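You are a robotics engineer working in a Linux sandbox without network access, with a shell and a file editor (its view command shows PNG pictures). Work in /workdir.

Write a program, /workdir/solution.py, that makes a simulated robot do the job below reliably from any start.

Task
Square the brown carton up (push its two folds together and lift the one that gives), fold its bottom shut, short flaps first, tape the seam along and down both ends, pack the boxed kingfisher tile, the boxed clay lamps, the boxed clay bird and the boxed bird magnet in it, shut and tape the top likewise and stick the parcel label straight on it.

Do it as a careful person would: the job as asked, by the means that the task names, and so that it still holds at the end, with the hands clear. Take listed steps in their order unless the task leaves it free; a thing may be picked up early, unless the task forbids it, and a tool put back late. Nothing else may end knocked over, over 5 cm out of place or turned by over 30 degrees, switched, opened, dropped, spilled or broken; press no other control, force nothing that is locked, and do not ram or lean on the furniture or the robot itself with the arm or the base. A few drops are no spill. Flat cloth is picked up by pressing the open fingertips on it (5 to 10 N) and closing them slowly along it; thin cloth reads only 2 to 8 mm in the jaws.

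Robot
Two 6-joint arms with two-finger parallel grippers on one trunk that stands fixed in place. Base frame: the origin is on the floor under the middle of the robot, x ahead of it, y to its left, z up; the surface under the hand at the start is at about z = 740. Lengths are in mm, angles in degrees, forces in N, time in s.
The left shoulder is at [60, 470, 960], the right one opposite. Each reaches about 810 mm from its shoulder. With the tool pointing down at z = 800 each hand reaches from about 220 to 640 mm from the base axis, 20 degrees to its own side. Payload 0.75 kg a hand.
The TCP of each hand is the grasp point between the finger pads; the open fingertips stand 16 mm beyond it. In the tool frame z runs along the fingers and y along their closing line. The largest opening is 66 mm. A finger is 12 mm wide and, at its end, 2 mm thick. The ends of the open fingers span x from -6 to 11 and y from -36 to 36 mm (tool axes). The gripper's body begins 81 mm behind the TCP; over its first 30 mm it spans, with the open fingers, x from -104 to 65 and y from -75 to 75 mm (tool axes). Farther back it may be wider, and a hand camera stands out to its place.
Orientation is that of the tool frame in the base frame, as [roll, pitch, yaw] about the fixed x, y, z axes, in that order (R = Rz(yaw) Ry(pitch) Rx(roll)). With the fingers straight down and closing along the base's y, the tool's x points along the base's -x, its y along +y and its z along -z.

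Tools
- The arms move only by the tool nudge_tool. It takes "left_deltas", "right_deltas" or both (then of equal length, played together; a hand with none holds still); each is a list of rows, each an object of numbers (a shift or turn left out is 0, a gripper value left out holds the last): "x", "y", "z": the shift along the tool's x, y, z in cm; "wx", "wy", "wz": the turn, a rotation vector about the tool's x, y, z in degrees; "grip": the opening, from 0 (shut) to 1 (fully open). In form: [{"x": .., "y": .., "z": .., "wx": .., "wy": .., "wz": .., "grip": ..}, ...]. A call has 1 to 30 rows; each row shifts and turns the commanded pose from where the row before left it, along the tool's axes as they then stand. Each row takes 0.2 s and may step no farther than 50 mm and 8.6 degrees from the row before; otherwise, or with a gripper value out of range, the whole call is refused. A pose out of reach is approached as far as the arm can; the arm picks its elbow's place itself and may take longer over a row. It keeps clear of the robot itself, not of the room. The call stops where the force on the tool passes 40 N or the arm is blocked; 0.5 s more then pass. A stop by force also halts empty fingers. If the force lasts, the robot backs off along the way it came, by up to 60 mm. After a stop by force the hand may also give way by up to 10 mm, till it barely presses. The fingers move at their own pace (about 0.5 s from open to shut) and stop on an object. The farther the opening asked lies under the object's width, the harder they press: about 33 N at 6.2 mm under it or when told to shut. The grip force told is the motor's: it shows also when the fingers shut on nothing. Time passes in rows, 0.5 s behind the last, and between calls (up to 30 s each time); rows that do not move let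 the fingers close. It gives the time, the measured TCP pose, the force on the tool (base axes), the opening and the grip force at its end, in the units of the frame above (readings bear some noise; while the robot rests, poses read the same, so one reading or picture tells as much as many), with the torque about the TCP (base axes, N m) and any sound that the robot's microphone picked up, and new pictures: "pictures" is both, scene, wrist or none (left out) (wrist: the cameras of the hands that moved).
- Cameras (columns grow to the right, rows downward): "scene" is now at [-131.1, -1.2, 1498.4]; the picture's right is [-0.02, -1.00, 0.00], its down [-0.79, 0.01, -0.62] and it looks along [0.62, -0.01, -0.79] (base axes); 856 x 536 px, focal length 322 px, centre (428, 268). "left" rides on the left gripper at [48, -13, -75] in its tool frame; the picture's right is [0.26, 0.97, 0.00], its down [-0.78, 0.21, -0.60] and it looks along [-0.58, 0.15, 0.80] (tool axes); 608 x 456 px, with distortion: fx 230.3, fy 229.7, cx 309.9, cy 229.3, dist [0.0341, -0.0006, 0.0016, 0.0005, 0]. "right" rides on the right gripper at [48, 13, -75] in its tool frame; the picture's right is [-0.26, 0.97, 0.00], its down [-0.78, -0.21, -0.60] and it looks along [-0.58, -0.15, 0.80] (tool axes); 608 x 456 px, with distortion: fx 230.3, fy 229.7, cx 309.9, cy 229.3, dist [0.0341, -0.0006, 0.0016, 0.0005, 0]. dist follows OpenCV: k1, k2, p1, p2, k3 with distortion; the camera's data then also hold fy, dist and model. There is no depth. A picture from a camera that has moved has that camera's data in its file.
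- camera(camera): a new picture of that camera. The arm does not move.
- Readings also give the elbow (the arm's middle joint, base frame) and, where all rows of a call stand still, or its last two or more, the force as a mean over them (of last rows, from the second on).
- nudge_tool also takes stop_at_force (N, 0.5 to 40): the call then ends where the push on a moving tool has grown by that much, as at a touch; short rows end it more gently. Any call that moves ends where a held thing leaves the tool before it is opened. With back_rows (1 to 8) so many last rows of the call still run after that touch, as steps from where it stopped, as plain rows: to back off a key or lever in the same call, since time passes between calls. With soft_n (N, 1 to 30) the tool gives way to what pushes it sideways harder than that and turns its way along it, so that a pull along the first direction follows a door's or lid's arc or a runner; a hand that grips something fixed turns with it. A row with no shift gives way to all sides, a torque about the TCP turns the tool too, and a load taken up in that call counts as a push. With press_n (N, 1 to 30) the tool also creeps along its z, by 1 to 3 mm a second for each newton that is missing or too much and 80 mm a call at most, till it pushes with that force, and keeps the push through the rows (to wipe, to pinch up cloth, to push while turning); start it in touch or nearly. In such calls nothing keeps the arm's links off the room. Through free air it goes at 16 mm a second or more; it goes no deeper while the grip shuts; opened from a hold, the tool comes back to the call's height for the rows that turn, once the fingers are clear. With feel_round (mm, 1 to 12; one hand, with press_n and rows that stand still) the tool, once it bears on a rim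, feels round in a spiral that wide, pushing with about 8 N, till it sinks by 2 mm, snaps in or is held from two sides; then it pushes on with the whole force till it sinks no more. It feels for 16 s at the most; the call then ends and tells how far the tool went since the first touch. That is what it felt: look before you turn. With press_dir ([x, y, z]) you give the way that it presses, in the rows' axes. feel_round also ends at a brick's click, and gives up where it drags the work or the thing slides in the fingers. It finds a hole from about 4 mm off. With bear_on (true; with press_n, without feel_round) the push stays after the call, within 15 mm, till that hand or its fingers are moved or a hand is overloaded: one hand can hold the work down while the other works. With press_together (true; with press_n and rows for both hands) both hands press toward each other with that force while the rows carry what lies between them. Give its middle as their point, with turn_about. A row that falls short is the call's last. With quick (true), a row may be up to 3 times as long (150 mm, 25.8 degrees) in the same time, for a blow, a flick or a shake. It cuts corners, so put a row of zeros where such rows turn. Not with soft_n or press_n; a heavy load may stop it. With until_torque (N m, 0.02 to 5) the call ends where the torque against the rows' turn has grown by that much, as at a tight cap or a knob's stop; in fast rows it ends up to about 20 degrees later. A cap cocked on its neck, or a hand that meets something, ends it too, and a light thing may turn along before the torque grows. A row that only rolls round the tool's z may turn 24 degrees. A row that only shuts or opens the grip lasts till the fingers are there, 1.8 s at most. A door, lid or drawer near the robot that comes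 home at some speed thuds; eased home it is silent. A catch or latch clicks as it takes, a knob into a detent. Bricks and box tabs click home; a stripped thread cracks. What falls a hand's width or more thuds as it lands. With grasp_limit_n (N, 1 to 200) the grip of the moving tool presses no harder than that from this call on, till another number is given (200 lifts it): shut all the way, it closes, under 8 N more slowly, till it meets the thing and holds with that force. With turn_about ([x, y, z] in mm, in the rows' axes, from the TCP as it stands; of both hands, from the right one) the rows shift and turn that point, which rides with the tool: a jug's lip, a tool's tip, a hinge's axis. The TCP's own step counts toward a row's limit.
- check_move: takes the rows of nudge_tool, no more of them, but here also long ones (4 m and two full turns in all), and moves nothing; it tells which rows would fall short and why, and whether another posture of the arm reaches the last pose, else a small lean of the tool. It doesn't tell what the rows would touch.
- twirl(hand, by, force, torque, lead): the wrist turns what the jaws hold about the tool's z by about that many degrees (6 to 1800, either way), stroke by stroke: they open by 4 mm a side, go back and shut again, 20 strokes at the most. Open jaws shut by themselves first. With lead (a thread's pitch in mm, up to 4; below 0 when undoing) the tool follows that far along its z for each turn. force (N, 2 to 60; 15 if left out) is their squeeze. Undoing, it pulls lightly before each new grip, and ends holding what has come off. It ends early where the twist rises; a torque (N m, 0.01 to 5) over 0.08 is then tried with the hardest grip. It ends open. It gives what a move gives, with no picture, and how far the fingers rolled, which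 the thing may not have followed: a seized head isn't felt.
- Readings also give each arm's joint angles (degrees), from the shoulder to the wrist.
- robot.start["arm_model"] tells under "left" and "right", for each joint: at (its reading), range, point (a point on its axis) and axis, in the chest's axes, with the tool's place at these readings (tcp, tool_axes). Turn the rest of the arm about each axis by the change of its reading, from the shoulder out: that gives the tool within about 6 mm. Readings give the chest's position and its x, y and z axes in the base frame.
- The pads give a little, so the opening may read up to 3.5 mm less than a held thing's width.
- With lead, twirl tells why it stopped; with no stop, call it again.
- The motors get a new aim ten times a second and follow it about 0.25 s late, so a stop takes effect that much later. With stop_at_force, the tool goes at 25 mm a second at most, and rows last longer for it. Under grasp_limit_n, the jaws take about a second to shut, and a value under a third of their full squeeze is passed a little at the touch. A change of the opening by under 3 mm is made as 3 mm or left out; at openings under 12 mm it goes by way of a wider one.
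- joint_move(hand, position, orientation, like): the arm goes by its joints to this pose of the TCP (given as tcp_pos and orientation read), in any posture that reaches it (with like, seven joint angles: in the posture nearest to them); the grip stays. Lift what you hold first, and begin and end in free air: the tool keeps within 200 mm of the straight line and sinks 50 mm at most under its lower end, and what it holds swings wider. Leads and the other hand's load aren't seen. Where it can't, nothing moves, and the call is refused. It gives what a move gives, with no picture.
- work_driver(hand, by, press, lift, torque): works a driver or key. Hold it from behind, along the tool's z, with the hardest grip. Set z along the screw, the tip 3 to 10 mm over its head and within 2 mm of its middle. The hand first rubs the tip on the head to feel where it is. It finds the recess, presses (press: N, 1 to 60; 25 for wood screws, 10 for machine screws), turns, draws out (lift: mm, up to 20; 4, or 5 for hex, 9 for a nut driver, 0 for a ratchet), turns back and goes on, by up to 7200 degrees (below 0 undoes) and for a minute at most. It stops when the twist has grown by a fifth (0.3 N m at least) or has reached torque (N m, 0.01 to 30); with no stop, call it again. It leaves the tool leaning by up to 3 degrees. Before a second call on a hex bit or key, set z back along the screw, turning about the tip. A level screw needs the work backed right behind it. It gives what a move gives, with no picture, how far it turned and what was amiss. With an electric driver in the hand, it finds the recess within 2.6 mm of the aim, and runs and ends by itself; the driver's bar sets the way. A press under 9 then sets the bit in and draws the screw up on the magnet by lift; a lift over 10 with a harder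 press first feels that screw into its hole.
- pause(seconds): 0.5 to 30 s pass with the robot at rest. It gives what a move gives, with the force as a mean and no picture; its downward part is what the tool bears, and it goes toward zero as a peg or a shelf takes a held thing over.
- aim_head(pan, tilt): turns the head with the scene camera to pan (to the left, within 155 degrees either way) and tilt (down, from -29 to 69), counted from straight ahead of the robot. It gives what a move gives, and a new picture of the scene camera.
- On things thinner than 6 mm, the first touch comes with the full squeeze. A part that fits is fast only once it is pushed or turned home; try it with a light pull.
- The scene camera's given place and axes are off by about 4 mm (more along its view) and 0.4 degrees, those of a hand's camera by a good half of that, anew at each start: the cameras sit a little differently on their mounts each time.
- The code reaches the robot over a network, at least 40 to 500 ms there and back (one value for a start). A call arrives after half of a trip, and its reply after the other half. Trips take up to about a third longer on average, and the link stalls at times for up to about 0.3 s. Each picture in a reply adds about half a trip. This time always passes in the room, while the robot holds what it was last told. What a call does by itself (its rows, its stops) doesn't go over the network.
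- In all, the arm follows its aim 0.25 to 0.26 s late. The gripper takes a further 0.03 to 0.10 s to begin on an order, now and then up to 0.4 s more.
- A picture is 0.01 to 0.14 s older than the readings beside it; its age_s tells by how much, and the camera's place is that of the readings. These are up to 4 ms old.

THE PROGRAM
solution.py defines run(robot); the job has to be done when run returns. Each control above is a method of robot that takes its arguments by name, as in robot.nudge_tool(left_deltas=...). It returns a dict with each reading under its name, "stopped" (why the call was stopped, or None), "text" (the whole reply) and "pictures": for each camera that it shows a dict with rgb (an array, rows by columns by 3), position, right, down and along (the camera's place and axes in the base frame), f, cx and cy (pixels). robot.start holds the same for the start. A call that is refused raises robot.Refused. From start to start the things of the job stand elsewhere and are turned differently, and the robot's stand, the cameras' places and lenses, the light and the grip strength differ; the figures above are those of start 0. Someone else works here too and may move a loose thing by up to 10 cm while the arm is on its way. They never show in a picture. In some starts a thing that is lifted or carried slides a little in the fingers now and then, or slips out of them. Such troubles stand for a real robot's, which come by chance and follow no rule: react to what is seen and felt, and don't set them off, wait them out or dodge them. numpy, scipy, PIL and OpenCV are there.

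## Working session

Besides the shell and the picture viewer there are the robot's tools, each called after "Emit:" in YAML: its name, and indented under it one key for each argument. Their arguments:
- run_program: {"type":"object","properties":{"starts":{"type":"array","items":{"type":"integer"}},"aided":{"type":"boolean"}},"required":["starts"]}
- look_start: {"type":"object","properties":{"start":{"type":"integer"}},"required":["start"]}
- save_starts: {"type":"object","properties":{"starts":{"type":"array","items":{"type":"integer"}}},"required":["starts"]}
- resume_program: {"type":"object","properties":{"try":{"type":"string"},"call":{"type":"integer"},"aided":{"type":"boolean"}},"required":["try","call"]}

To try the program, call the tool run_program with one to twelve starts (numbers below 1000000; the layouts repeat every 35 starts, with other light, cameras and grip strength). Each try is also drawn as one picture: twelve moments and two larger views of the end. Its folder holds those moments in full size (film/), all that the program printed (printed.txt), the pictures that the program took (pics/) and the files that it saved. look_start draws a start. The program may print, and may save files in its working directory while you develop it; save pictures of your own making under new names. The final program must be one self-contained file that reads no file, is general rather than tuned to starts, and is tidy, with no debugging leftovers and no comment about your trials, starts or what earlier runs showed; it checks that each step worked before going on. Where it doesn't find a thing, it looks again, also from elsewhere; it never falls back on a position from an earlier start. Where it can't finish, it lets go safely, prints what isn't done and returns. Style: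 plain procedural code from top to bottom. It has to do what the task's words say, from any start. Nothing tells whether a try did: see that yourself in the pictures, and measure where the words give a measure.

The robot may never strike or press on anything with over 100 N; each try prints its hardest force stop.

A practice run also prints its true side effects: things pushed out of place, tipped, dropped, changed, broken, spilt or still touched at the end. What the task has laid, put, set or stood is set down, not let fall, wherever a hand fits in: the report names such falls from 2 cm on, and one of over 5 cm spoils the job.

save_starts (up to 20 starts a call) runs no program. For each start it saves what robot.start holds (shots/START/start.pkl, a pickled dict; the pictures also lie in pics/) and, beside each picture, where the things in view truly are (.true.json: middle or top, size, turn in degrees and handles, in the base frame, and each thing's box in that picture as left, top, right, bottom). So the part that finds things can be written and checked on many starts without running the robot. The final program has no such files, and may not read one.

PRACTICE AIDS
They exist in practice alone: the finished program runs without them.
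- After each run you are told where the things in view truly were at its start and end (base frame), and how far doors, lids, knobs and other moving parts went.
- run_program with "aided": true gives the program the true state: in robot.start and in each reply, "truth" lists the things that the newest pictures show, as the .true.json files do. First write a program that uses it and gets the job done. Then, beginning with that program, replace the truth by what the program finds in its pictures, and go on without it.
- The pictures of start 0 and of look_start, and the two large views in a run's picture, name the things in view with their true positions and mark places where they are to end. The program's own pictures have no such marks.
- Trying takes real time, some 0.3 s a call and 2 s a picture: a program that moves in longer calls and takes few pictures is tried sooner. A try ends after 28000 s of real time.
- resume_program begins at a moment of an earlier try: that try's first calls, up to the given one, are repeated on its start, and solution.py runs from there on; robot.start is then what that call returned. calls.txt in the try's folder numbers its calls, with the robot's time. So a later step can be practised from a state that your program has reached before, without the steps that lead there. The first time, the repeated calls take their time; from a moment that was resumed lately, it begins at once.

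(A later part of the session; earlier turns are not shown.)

Emit:
run_program:
  starts: [61,48,45,47,65,39]
  aided: true

```text
start 61: the program ran to its end; ended at 496 s after 244 calls; force stops 0; side effects: none; picture: runs/073_start61/film.png
truly, at the start (base frame, mm): brown carton middle [468.0, 175.0, 742.0], turned -78.0 degrees; boxed kingfisher tile middle [349.0, 509.0, 765.0], turned -8.0 degrees; brown carton inside top [425.0, 166.0, 818.0], turned -78.0 degrees; boxed clay lamps middle [574.0, 376.0, 767.0], turned -5.0 degrees; boxed clay bird middle [437.0, 447.0, 770.0], turned 166.0 degrees; boxed bird magnet middle [343.0, 385.0, 763.0], turned 41.0 degrees; parcel label middle [465.0, -308.0, 827.0], turned -91.0 degrees; brown carton back bottom flap middle [412.0, 11.0, 751.0], turned to 0.0 degrees (shut 90.0, open 0.0); order ware board middle [481.0, 451.0, 746.0], turned -93.0 degrees; brown carton front bottom flap middle [381.0, 157.0, 742.0], turned to 0.0 degrees (shut 90.0, open 0.0); brown carton back wall middle [499.0, 28.0, 751.0], turned to 178.0 degrees (shut 90.0, open 0.0); brown carton left bottom flap middle [379.0, 188.0, 748.0], turned to 0.0 degrees (shut 90.0, open 0.0); blue tape gun middle [460.0, -175.0, 781.0], turned -1.0 degrees; brown carton left wall middle [462.0, 205.0, 748.0], turned to 2.0 degrees (shut 90.0, open 0.0); packing ware board middle [461.0, -242.0, 746.0], turned -91.0 degrees; brown carton back top flap middle [586.0, 46.0, 751.0], turned to 0.0 degrees (shut 90.0, open 0.0)
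truly, at the end (base frame, mm): brown carton middle [299.0, 132.0, 866.0], turned 2.0 degrees; boxed kingfisher tile middle [349.0, 509.0, 765.0], turned -8.0 degrees; brown carton inside top [296.0, 208.0, 911.0], turned 2.0 degrees; boxed clay lamps middle [574.0, 376.0, 767.0], turned -5.0 degrees; boxed clay bird middle [437.0, 447.0, 770.0], turned 166.0 degrees; boxed bird magnet middle [343.0, 385.0, 763.0], turned 41.0 degrees; parcel label middle [465.0, -308.0, 827.0], turned -91.0 degrees; brown carton back bottom flap middle [301.0, 247.0, 917.0], turned to 90.0 degrees (shut 90.0, open 0.0); brown carton back wall middle [300.0, 285.0, 866.0], turned to 92.6 degrees (shut 90.0, open 0.0); brown carton front bottom flap middle [297.0, 170.0, 917.0], turned to 90.0 degrees (shut 90.0, open 0.0); brown carton right bottom flap middle [368.0, 212.0, 913.0], turned to 89.7 degrees (shut 90.0, open 0.0); blue tape gun middle [460.0, -178.0, 781.0], turned 1.0 degrees; brown carton left bottom flap middle [231.0, 205.0, 913.0], turned to 89.7 degrees (shut 90.0, open 0.0); brown carton right wall middle [406.0, 212.0, 866.0], turned to 87.4 degrees (shut 90.0, open 0.0); order ware board middle [481.0, 451.0, 746.0], turned -93.0 degrees; brown carton back top flap middle [300.0, 284.0, 778.0], turned to 1.3 degrees (shut 90.0, open 0.0)
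truly, parts that move: brown carton back bottom flap turns from 90 (shut) to 0 (open) degrees: 0 at the start, -4.2 to 90.4 on the way, 90 at the end; brown carton front bottom flap turns from 90 (shut) to 0 (open) degrees: 0 at the start, 0 to 90.3 on the way, 90 at the end; brown carton back wall turns from 90 (shut) to 0 (open) degrees: 178 at the start, 45 to 178 on the way, 92.6 at the end; brown carton left bottom flap turns from 90 (shut) to 0 (open) degrees: 0 at the start, -0.3 to 148 on the way, 89.7 at the end; brown carton left wall turns from 90 (shut) to 0 (open) degrees: 2 at the start, 2 to 135 on the way, 87.4 at the end; brown carton back top flap turns from 90 (shut) to 0 (open) degrees: 0 at the start, 0 to 1.3 on the way, 1.3 at the end; brown carton left top flap turns from 90 (shut) to 0 (open) degrees: 0 at the start, 0 to 0 on the way, -0 at the end; brown carton front top flap turns from 90 (shut) to 0 (open) degrees: 0 at the start, 0 to 16.3 on the way, 2.7 at the end
survey:28 stand:96 foldB:121 
219 MISHAP a pose is out of reach [('close_in', 8), ('hover', 17)]

227 MISHAP a pose is out of reach [('close_in', 8), ('hover', 17)]

235 MISHAP a pose is out of reach [('close_in', 8), ('hover', 17)]

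243 MISHAP a pose is out of reach [('close_in', 8), ('hover', 17)]
FAILED in tapeB call 243 OutOfReach('a pose is out of reach') [('begin_both', 23), ('close_in', 8), ('hover', 17), ('roomiest', 348)]
244 LOOK s bB=90 bT=1.3 bW=92.6 fB=90 lB=89.7 rB=89.7 rW=87.4 C [299 132 866] yaw 2 tilt 90

start 48: the program ran to its end; ended at 1097 s after 615 calls; force stops 0; side effects: none; picture: runs/073_start48/film.png
truly, at the start (base frame, mm): brown carton middle [487.0, 54.0, 742.0], turned -91.0 degrees; boxed kingfisher tile middle [400.0, 242.0, 765.0], turned -80.0 degrees; brown carton inside top [442.0, 55.0, 818.0], turned -91.0 degrees; boxed clay lamps middle [594.0, 242.0, 767.0], turned 170.0 degrees; boxed clay bird middle [512.0, 324.0, 770.0], turned 121.0 degrees; boxed bird magnet middle [582.0, 411.0, 763.0], turned -92.0 degrees; parcel label middle [477.0, -419.0, 827.0], turned -96.0 degrees; brown carton left bottom flap middle [403.0, 86.0, 748.0], turned to 0.0 degrees (shut 90.0, open 0.0); brown carton back bottom flap middle [395.0, -94.0, 751.0], turned to 0.0 degrees (shut 90.0, open 0.0); order ware board middle [489.0, 352.0, 746.0], turned -86.0 degrees; brown carton front bottom flap middle [398.0, 56.0, 742.0], turned to 0.0 degrees (shut 90.0, open 0.0); brown carton left wall middle [488.0, 84.0, 748.0], turned to 2.0 degrees (shut 90.0, open 0.0); brown carton back wall middle [484.0, -96.0, 751.0], turned to 178.0 degrees (shut 90.0, open 0.0); brown carton left top flap middle [572.0, 82.0, 748.0], turned to 0.0 degrees (shut 90.0, open 0.0); brown carton front top flap middle [576.0, 52.0, 742.0], turned to 0.0 degrees (shut 90.0, open 0.0); brown carton back top flap middle [573.0, -98.0, 751.0], turned to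 0.0 degrees (shut 90.0, open 0.0)
truly, at the end (base frame, mm): brown carton middle [447.0, 12.0, 792.0], turned -90.0 degrees; parcel label middle [332.0, 8.0, 845.0], turned 1.0 degrees; brown carton right top flap middle [370.0, -57.0, 839.0], turned to 90.0 degrees (shut 90.0, open 0.0); brown carton left top flap middle [371.0, 81.0, 839.0], turned to 90.0 degrees (shut 90.0, open 0.0); brown carton right wall middle [369.0, -95.0, 792.0], turned to 89.8 degrees (shut 90.0, open 0.0); blue tape gun middle [479.0, -287.0, 781.0], turned -8.0 degrees; brown carton left wall middle [371.0, 119.0, 792.0], turned to 89.8 degrees (shut 90.0, open 0.0); label feeder middle [502.0, -422.0, 789.0], turned -96.0 degrees; order ware board middle [489.0, 352.0, 746.0], turned -86.0 degrees; brown carton back top flap middle [332.0, 12.0, 843.0], turned to 90.3 degrees (shut 90.0, open 0.0); packing ware board middle [479.0, -353.0, 746.0], turned -96.0 degrees; brown carton front top flap middle [409.0, 12.0, 843.0], turned to 90.3 degrees (shut 90.0, open 0.0); brown carton back wall middle [293.0, 12.0, 792.0], turned to 90.2 degrees (shut 90.0, open 0.0)
truly, parts that move: brown carton left bottom flap turns from 90 (shut) to 0 (open) degrees: 0 at the start, -1.1 to 146.7 on the way, 89.8 at the end; brown carton back bottom flap turns from 90 (shut) to 0 (open) degrees: 0 at the start, -1.5 to 90.3 on the way, 90.1 at the end; brown carton front bottom flap turns from 90 (shut) to 0 (open) degrees: 0 at the start, -1.5 to 90.3 on the way, 90.1 at the end; brown carton left wall turns from 90 (shut) to 0 (open) degrees: 2 at the start, 2 to 135 on the way, 89.8 at the end; brown carton back wall turns from 90 (shut) to 0 (open) degrees: 178 at the start, 45 to 178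 on the way, 90.2 at the end; brown carton left top flap turns from 90 (shut) to 0 (open) degrees: 0 at the start, -74.8 to 145.4 on the way, 90 at the end; brown carton front top flap turns from 90 (shut) to 0 (open) degrees: 0 at the start, -101.2 to 90.3 on the way, 90.3 at the end; brown carton back top flap turns from 90 (shut) to 0 (open) degrees: 0 at the start, -96 to 90.3 on the way, 90.3 at the end
survey:28 stand:101 foldB:126 tapeB:236 roll:263 309 SHORT ["right hand out of reach, approached as far as the arm can: row 14 (row 14: the arm would meet the robot's body; short by 4.0 mm and 1.0 degrees)"]

309 MISHAP a move was stopped: short [('splay_flaps', 328)]
splay:317 pack0:343 pack1:371 pack2:404 pack3:429 foldT:454 tapeT:569 label:609 check:615

start 45: the program ran to its end; ended at 770 s after 423 calls; force stops 0; side effects: none; picture: runs/073_start45/film.png
truly, at the start (base frame, mm): brown carton middle [418.0, 206.0, 742.0], turned -85.0 degrees; boxed kingfisher tile middle [534.0, 574.0, 765.0], turned -143.0 degrees; brown carton inside top [374.0, 202.0, 818.0], turned -85.0 degrees; boxed clay lamps middle [410.0, 345.0, 767.0], turned 3.0 degrees; boxed clay bird middle [409.0, 546.0, 770.0], turned -26.0 degrees; boxed bird magnet middle [547.0, 422.0, 763.0], turned 92.0 degrees; parcel label middle [427.0, -268.0, 827.0], turned -87.0 degrees; brown carton back bottom flap middle [342.0, 49.0, 751.0], turned to 0.0 degrees (shut 90.0, open 0.0); brown carton back wall middle [430.0, 56.0, 751.0], turned to 178.0 degrees (shut 90.0, open 0.0); brown carton front bottom flap middle [329.0, 198.0, 742.0], turned to 0.0 degrees (shut 90.0, open 0.0); brown carton left bottom flap middle [331.0, 229.0, 748.0], turned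 to 0.0 degrees (shut 90.0, open 0.0); order ware board middle [429.0, 472.0, 746.0], turned -93.0 degrees; blue tape gun middle [412.0, -137.0, 781.0], turned 3.0 degrees; brown carton left wall middle [416.0, 236.0, 748.0], turned to 2.0 degrees (shut 90.0, open 0.0); brown carton back top flap middle [519.0, 63.0, 751.0], turned to 0.0 degrees (shut 90.0, open 0.0); brown carton front top flap middle [507.0, 213.0, 742.0], turned to 0.0 degrees (shut 90.0, open 0.0)
truly, at the end (base frame, mm): brown carton middle [271.0, 115.0, 866.0], turned -26.0 degrees; boxed kingfisher tile middle [534.0, 574.0, 765.0], turned -143.0 degrees; brown carton inside top [304.0, 184.0, 911.0], turned -26.0 degrees; boxed clay lamps middle [403.0, 345.0, 767.0], turned -2.0 degrees; boxed clay bird middle [409.0, 546.0, 770.0], turned -26.0 degrees; boxed bird magnet middle [547.0, 422.0, 763.0], turned 92.0 degrees; parcel label middle [429.0, -280.0, 827.0], turned -90.0 degrees; brown carton front bottom flap middle [287.0, 149.0, 917.0], turned to 90.3 degrees (shut 90.0, open 0.0); brown carton back bottom flap middle [315.0, 221.0, 917.0], turned to 89.9 degrees (shut 90.0, open 0.0); brown carton right bottom flap middle [362.0, 154.0, 913.0], turned to 90.0 degrees (shut 90.0, open 0.0); brown carton back wall middle [332.0, 256.0, 866.0], turned to 87.8 degrees (shut 90.0, open 0.0); blue tape gun middle [423.0, -148.0, 781.0], turned -1.0 degrees; brown carton left bottom flap middle [240.0, 216.0, 913.0], turned to 90.0 degrees (shut 90.0, open 0.0); brown carton right wall middle [398.0, 139.0, 866.0], turned to 92.2 degrees (shut 90.0, open 0.0); order ware board middle [429.0, 472.0, 746.0], turned -93.0 degrees; brown carton left wall middle [205.0, 231.0, 866.0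], turned to 92.2 degrees (shut 90.0, open 0.0)
truly, parts that move: brown carton back bottom flap turns from 90 (shut) to 0 (open) degrees: 0 at the start, -7.4 to 90.3 on the way, 89.9 at the end; brown carton back wall turns from 90 (shut) to 0 (open) degrees: 178 at the start, 45 to 178 on the way, 87.8 at the end; brown carton front bottom flap turns from 90 (shut) to 0 (open) degrees: 0 at the start, -1.5 to 90.3 on the way, 90.3 at the end; brown carton left bottom flap turns from 90 (shut) to 0 (open) degrees: 0 at the start, -0.1 to 147.3 on the way, 90 at the end; brown carton left wall turns from 90 (shut) to 0 (open) degrees: 2 at the start, 2 to 135 on the way, 92.2 at the end; brown carton back top flap turns from 90 (shut) to 0 (open) degrees: 0 at the start, -0.8 to 2 on the way, 0.6 at the end; brown carton front top flap turns from 90 (shut) to 0 (open) degrees: 0 at the start, -0.6 to 5.9 on the way, -0 at the end; brown carton left top flap turns from 90 (shut) to 0 (open) degrees: 0 at the start, 0 to 0.3 on the way, 0.1 at the end
survey:28 
77 MISHAP a fingertip slipped over its fold [('open_carton', 142)]

159 MISHAP a fingertip slipped over its fold [('open_carton', 142)]
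stand:280 foldB:305 
399 MISHAP a pose is out of reach [('close_in', 8), ('hover', 17)]

406 MISHAP a pose is out of reach [('close_in', 8), ('hover', 17)]

414 MISHAP a pose is out of reach [('close_in', 8), ('hover', 17)]

422 MISHAP a pose is out of reach [('close_in', 8), ('hover', 17)]
FAILED in tapeB call 422 OutOfReach('a pose is out of reach') [('begin_both', 23), ('close_in', 8), ('hover', 17), ('roomiest', 348)]
423 LOOK s bB=89.9 bW=87.8 fB=90.3 lB=90 lW=92.2 rB=90 rW=92.2 C [271 115 866] yaw -26 tilt 90

start 47: the program ran to its end; ended at 468 s after 243 calls; force stops 0; side effects: none; picture: runs/073_start47/film.png
truly, at the start (base frame, mm): brown carton middle [484.0, 70.0, 742.0], turned -89.0 degrees; boxed kingfisher tile middle [363.0, 219.0, 765.0], turned -173.0 degrees; brown carton inside top [440.0, 69.0, 818.0], turned -89.0 degrees; boxed clay lamps middle [564.0, 258.0, 767.0], turned 125.0 degrees; boxed clay bird middle [375.0, 346.0, 770.0], turned -154.0 degrees; boxed bird magnet middle [518.0, 458.0, 763.0], turned 82.0 degrees; parcel label middle [482.0, -428.0, 827.0], turned -94.0 degrees; brown carton back bottom flap middle [397.0, -81.0, 751.0], turned to 0.0 degrees (shut 90.0, open 0.0); brown carton front bottom flap middle [395.0, 69.0, 742.0], turned to 0.0 degrees (shut 90.0, open 0.0); brown carton left bottom flap middle [399.0, 99.0, 748.0], turned to 0.0 degrees (shut 90.0, open 0.0); brown carton back wall middle [486.0, -80.0, 751.0], turned to 178.0 degrees (shut 90.0, open 0.0); order ware board middle [471.0, 348.0, 746.0], turned -90.0 degrees; brown carton left wall middle [484.0, 100.0, 748.0], turned to 2.0 degrees (shut 90.0, open 0.0); brown carton back top flap middle [575.0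, -79.0, 751.0], turned to 0.0 degrees (shut 90.0, open 0.0); brown carton front top flap middle [573.0, 71.0, 742.0], turned to 0.0 degrees (shut 90.0, open 0.0); brown carton left top flap middle [569.0, 101.0, 748.0], turned to 0.0 degrees (shut 90.0, open 0.0)
truly, at the end (base frame, mm): brown carton middle [283.0, 64.0, 866.0], turned -2.0 degrees; boxed kingfisher tile middle [360.0, 247.0, 765.0], turned 180.0 degrees; brown carton inside top [286.0, 140.0, 911.0], turned -2.0 degrees; boxed clay lamps middle [564.0, 259.0, 767.0], turned 124.0 degrees; boxed clay bird middle [375.0, 347.0, 770.0], turned -154.0 degrees; boxed bird magnet middle [519.0, 459.0, 763.0], turned 81.0 degrees; parcel label middle [482.0, -428.0, 827.0], turned -94.0 degrees; brown carton front bottom flap middle [284.0, 94.0, 940.0], turned to 52.6 degrees (shut 90.0, open 0.0); brown carton back bottom flap middle [286.0, 187.0, 941.0], turned to 51.4 degrees (shut 90.0, open 0.0); brown carton back wall middle [287.0, 217.0, 866.0], turned to 89.4 degrees (shut 90.0, open 0.0); brown carton right bottom flap middle [354.0, 137.0, 915.0], turned to 87.6 degrees (shut 90.0, open 0.0); brown carton left bottom flap middle [216.0, 144.0, 915.0], turned to 87.6 degrees (shut 90.0, open 0.0); brown carton right wall middle [392.0, 136.0, 866.0], turned to 90.6 degrees (shut 90.0, open 0.0); blue tape gun middle [478.0, -295.0, 781.0], turned -5.0 degrees; brown carton front top flap middle [283.0, 63.0, 778.0], turned to -0.7 degrees (shut 90.0, open 0.0); order ware board middle [471.0, 349.0, 746.0], turned -90.0 degrees
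truly, parts that move: brown carton back bottom flap turns from 90 (shut) to 0 (open) degrees: 0 at the start, -2.1 to 90.3 on the way, 51.4 at the end; brown carton front bottom flap turns from 90 (shut) to 0 (open) degrees: 0 at the start, -1.9 to 90.3 on the way, 52.6 at the end; brown carton left bottom flap turns from 90 (shut) to 0 (open) degrees: 0 at the start, 0 to 142.6 on the way, 87.6 at the end; brown carton back wall turns from 90 (shut) to 0 (open) degrees: 178 at the start, 45 to 178 on the way, 89.4 at the end; brown carton left wall turns from 90 (shut) to 0 (open) degrees: 2 at the start, 2 to 135 on the way, 90.6 at the end; brown carton back top flap turns from 90 (shut) to 0 (open) degrees: 0 at the start, 0 to 2.3 on the way, 0.5 at the end; brown carton front top flap turns from 90 (shut) to 0 (open) degrees: 0 at the start, -0.9 to 1.9 on the way, -0.7 at the end; brown carton left top flap turns from 90 (shut) to 0 (open) degrees: 0 at the start, 0 to 0.2 on the way, 0.1 at the end
survey:29 stand:87 foldB:112 142 STOPPED stopped in row 6 (right hand): the held thing left the tool; the commanded pose is now the measured one

142 MISHAP a move was stopped: stopped in row 6 (right hand): the held thing left the tool; the commanded pose is now the measured one [('tape_seam', 574), ('take_gun', 470)]

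227 MISHAP a pose is out of reach [('close_in', 8), ('hover', 17)]

234 MISHAP a pose is out of reach [('close_in', 8), ('hover', 17)]

242 MISHAP a pose is out of reach [('close_in', 8), ('hover', 17)]
FAILED in tapeB call 242 OutOfReach('a pose is out of reach') [('begin_both', 23), ('close_in', 8), ('hover', 17), ('roomiest', 348)]
243 LOOK s bB=51.4 bW=89.4 fB=52.6 fT=-0.7 lB=87.6 rB=87.6 rW=90.6 C [283  64 866] yaw -2 tilt 90

start 65: the program ran to its end; ended at 887 s after 468 calls; force stops 0; side effects: sh gun is still touched; picture: runs/073_start65/film.png
truly, at the start (base frame, mm): brown carton middle [466.0, 204.0, 742.0], turned -97.0 degrees; boxed kingfisher tile middle [390.0, 388.0, 765.0], turned 34.0 degrees; brown carton inside top [421.0, 210.0, 818.0], turned -97.0 degrees; boxed clay lamps middle [608.0, 396.0, 767.0], turned 79.0 degrees; boxed clay bird middle [591.0, 508.0, 770.0], turned -9.0 degrees; boxed bird magnet middle [490.0, 583.0, 763.0], turned -17.0 degrees; parcel label middle [482.0, -274.0, 827.0], turned -93.0 degrees; brown carton back bottom flap middle [359.0, 67.0, 751.0], turned to 0.0 degrees (shut 90.0, open 0.0); brown carton back wall middle [447.0, 56.0, 751.0], turned to 178.0 degrees (shut 90.0, open 0.0); brown carton front bottom flap middle [377.0, 215.0, 742.0], turned to 0.0 degrees (shut 90.0, open 0.0); brown carton left bottom flap middle [385.0, 245.0, 748.0], turned to 0.0 degrees (shut 90.0, open 0.0); order ware board middle [463.0, 478.0, 746.0], turned -88.0 degrees; brown carton left wall middle [469.0, 234.0, 748.0], turned to 2.0 degrees (shut 90.0, open 0.0); brown carton back top flap middle [535.0, 44.0, 751.0], turned to 0.0 degrees (shut 90.0, open 0.0); blue tape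 gun middle [484.0, -141.0, 781.0], turned -3.0 degrees; brown carton left top flap middle [554.0, 224.0, 748.0], turned to 0.0 degrees (shut 90.0, open 0.0)
truly, at the end (base frame, mm): brown carton middle [340.0, 8.0, 866.0], turned -40.0 degrees; boxed kingfisher tile middle [433.0, 415.0, 765.0], turned 33.0 degrees; brown carton inside top [390.0, 66.0, 911.0], turned -40.0 degrees; boxed clay lamps middle [608.0, 396.0, 767.0], turned 79.0 degrees; boxed clay bird middle [591.0, 508.0, 770.0], turned -9.0 degrees; boxed bird magnet middle [490.0, 583.0, 763.0], turned -17.0 degrees; parcel label middle [482.0, -274.0, 827.0], turned -93.0 degrees; brown carton back bottom flap middle [410.0, 100.0, 917.0], turned to 90.2 degrees (shut 90.0, open 0.0); brown carton back wall middle [435.0, 129.0, 866.0], turned to 87.7 degrees (shut 90.0, open 0.0); blue tape gun middle [238.0, 191.0, 933.0], turned -43.0 degrees; brown carton left bottom flap middle [336.0, 114.0, 913.0], turned to 90.0 degrees (shut 90.0, open 0.0); brown carton front bottom flap middle [365.0, 37.0, 917.0], turned to 90.2 degrees (shut 90.0, open 0.0); brown carton left wall middle [306.0, 137.0, 866.0], turned to 92.3 degrees (shut 90.0, open 0.0); brown carton left top flap middle [306.0, 137.0, 782.0], turned to 0.0 degrees (shut 90.0, open 0.0); brown carton front top flap middle [341.0, 8.0, 778.0], turned to 1.2 degrees (shut 90.0, open 0.0); carton leaflet middle [775.0, 143.0, 873.0], turned -91.0 degrees
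truly, parts that move: brown carton back bottom flap turns from 90 (shut) to 0 (open) degrees: 0 at the start, -7.2 to 90.4 on the way, 90.2 at the end; brown carton back wall turns from 90 (shut) to 0 (open) degrees: 178 at the start, 45 to 178 on the way, 87.7 at the end; brown carton front bottom flap turns from 90 (shut) to 0 (open) degrees: 0 at the start, -0.5 to 90.4 on the way, 90.2 at the end; brown carton left bottom flap turns from 90 (shut) to 0 (open) degrees: 0 at the start, 0 to 151.5 on the way, 90 at the end; brown carton left wall turns from 90 (shut) to 0 (open) degrees: 2 at the start, 2 to 135 on the way, 92.3 at the end; brown carton back top flap turns from 90 (shut) to 0 (open) degrees: 0 at the start, -1.1 to 1.4 on the way, 1.4 at the end; brown carton left top flap turns from 90 (shut) to 0 (open) degrees: 0 at the start, 0 to 0.1 on the way, 0 at the end; brown carton front top flap turns from 90 (shut) to 0 (open) degrees: 0 at the start, -1.2 to 2.9 on the way, 1.2 at the end
survey:28 stand:90 foldB:115 182 STOPPED stopped in row 12 (right hand): the arm was blocked; the commanded pose is now the measured one

182 MISHAP a move was stopped: stopped in row 12 (right hand): the arm was blocked; the commanded pose is now the measured one [('lay_tape', 565), ('roll', 537)]

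260 MISHAP the carton could not be moved [('tape_seam', 572), ('shift_carton', 387)]

393 MISHAP the tape does not cover the seam and both ends [('tape_seam', 581)]
467 STOPPED stopped in row 7 (right hand): the arm was blocked; the commanded pose is now the measured one

467 MISHAP a move was stopped: stopped in row 7 (right hand): the arm was blocked; the commanded pose is now the measured one [('lay_tape', 564), ('roll', 537)]
FAILED in tapeB call 467 Failed('a move was stopped: stopped in row 7 (right hand): the arm was blocked; the commanded pose is now the measured one') [('tape_seam', 576), ('lay_tape', 564), ('roll', 537), ('go', 299)]
468 LOOK s bB=90.2 bW=87.7 fB=90.2 fT=1.2 lB=90 lW=92.3 C [340   8 866] yaw -40 tilt 90

start 39: the program ran to its end; ended at 1929 s after 893 calls; force stops 0; side effects: none; picture: runs/073_start39/film.png
truly, at the start (base frame, mm): brown carton middle [415.0, 11.0, 742.0], turned -81.0 degrees; boxed kingfisher tile middle [318.0, 200.0, 765.0], turned -107.0 degrees; brown carton inside top [371.0, 4.0, 818.0], turned -81.0 degrees; boxed clay lamps middle [581.0, 233.0, 767.0], turned -30.0 degrees; boxed clay bird middle [355.0, 369.0, 770.0], turned 150.0 degrees; boxed bird magnet middle [455.0, 370.0, 763.0], turned 63.0 degrees; parcel label middle [432.0, -473.0, 827.0], turned -93.0 degrees; brown carton back bottom flap middle [351.0, -151.0, 751.0], turned to 0.0 degrees (shut 90.0, open 0.0); brown carton back wall middle [439.0, -137.0, 751.0], turned to 178.0 degrees (shut 90.0, open 0.0); brown carton front bottom flap middle [327.0, -3.0, 742.0], turned to 0.0 degrees (shut 90.0, open 0.0); brown carton left bottom flap middle [326.0, 27.0, 748.0], turned to 0.0 degrees (shut 90.0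, open 0.0); brown carton left wall middle [410.0, 41.0, 748.0], turned to 2.0 degrees (shut 90.0, open 0.0); brown carton back top flap middle [527.0, -122.0, 751.0], turned to 0.0 degrees (shut 90.0, open 0.0); brown carton front top flap middle [502.0, 26.0, 742.0], turned to 0.0 degrees (shut 90.0, open 0.0); brown carton left top flap middle [494.0, 55.0, 748.0], turned to 0.0 degrees (shut 90.0, open 0.0); order ware board middle [445.0, 301.0, 746.0], turned -86.0 degrees
truly, at the end (base frame, mm): brown carton middle [438.0, 62.0, 792.0], turned -35.0 degrees; parcel label middle [432.0, -473.0, 827.0], turned -93.0 degrees; blue tape gun middle [413.0, -343.0, 781.0], turned -4.0 degrees; packing ware board middle [430.0, -407.0, 746.0], turned -93.0 degrees; brown carton front top flap middle [416.0, 30.0, 843.0], turned to 90.3 degrees (shut 90.0, open 0.0); label feeder middle [458.0, -474.0, 789.0], turned -93.0 degrees; brown carton left top flap middle [336.0, 38.0, 839.0], turned to 90.1 degrees (shut 90.0, open 0.0); brown carton left wall middle [305.0, 60.0, 792.0], turned to 91.3 degrees (shut 90.0, open 0.0); brown carton back top flap middle [370.0, -32.0, 843.0], turned to 90.2 degrees (shut 90.0, open 0.0); order ware board middle [445.0, 301.0, 746.0], turned -86.0 degrees; brown carton right wall middle [481.0, -61.0, 792.0], turned to 91.3 degrees (shut 90.0, open 0.0); brown carton back bottom flap middle [370.0, -32.0, 742.0], turned to 90.0 degrees (shut 90.0, open 0.0); brown carton back wall middle [348.0, -63.0, 792.0], turned to 88.7 degrees (shut 90.0, open 0.0); yellow kingfisher t-shirt middle [723.0, 349.0, 772.0], its own corners (two of the hem, then the upper outer ends) [[644.0, 345.0, 741.0], [716.0, 353.0, 741.0], [772.0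, 251.0, 741.0], [668.0, 426.0, 741.0]], the middle of its top edge [807.0, 327.0, 745.0], 20% lying open; carton leaflet middle [758.0, -78.0, 873.0], turned -91.0 degrees
truly, parts that move: brown carton back bottom flap turns from 90 (shut) to 0 (open) degrees: 0 at the start, -1.5 to 90.3 on the way, 90 at the end; brown carton back wall turns from 90 (shut) to 0 (open) degrees: 178 at the start, 45 to 178 on the way, 88.7 at the end; brown carton front bottom flap turns from 90 (shut) to 0 (open) degrees: 0 at the start, -1.5 to 90.3 on the way, 90.1 at the end; brown carton left bottom flap turns from 90 (shut) to 0 (open) degrees: 0 at the start, -1.3 to 145.9 on the way, 89.8 at the end; brown carton left wall turns from 90 (shut) to 0 (open) degrees: 2 at the start, 2 to 135 on the way, 91.3 at the end; brown carton back top flap turns from 90 (shut) to 0 (open) degrees: 0 at the start, -99 to 90.3 on the way, 90.2 at the end; brown carton front top flap turns from 90 (shut) to 0 (open) degrees: 0 at the start, -95.4 to 90.3 on the way, 90.3 at the end; brown carton left top flap turns from 90 (shut) to 0 (open) degrees: 0 at the start, -75.3 to 148.4 on the way, 90.1 at the end
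survey:28 stand:115 foldB:140 
254 MISHAP the tape does not cover the seam and both ends [('tape_seam', 581)]
tapeB:372 roll:399 splay:425 pack0:453 pack1:482 pack2:508 pack3:534 foldT:559 650 SHORT ["right hand out of reach, approached as far as the arm can: row 3 (row 3: the arm would meet the robot's body; short by 27.0 mm and 0.0 degrees)"]

650 MISHAP a move was stopped: short [('tape_seam', 577), ('return_gun', 505)]
653 SHORT ["right hand out of reach, approached as far as the arm can: row 1 (row 1: the arm would meet the robot's body; short by 23.0 mm and 1.0 degrees)"]
730 SHORT ["right hand out of reach, approached as far as the arm can: row 3 (row 3: the arm would meet the robot's body; short by 20.0 mm and 0.0 degrees)"]

730 MISHAP a move was stopped: short [('tape_seam', 577), ('return_gun', 505)]
809 SHORT ["right hand out of reach, approached as far as the arm can: row 2 (row 2: the arm would meet the robot's body; short by 18.0 mm and 0.0 degrees)"]

809 MISHAP a move was stopped: short [('tape_seam', 577), ('return_gun', 505)]
812 SHORT ["right hand out of reach, approached as far as the arm can: row 1 (row 1: the arm would meet the robot's body; short by 21.0 mm and 1.0 degrees)"]
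892 SHORT ["right hand out of reach, approached as far as the arm can: row 2 (row 2: the arm would meet the robot's body; short by 16.0 mm and 0.0 degrees)"]

892 MISHAP a move was stopped: short [('tape_seam', 577), ('return_gun', 505)]
FAILED in tapeT call 892 Failed('a move was stopped: short') [('<lambda>', 92), ('tape_seam', 577), ('return_gun', 505), ('go', 299)]
893 LOOK s bT=90.2 bW=88.7 fT=90.3 lT=90.1 lW=91.3 rT=90 rW=91.3 C [438  62 792] yaw -35 tilt 90
```

```bash
cd /workdir && wc -l src/*.py && ls runs | tail -20
```

```text
  486 src/a_core.py
  168 src/b_camera.py
  120 src/c_scene.py
  133 src/d1_match.py
  345 src/d2_find.py
  762 src/e_steps.py
  106 src/f_run.py
 2120 total
069_start4
070_start26
070_start4
071_start1
071_start13
071_start26
071_start30
071_start4
072_start10
072_start12
072_start13
072_start26
072_start30
072_start4
073_start39
073_start45
073_start47
073_start48
073_start61
073_start65
```

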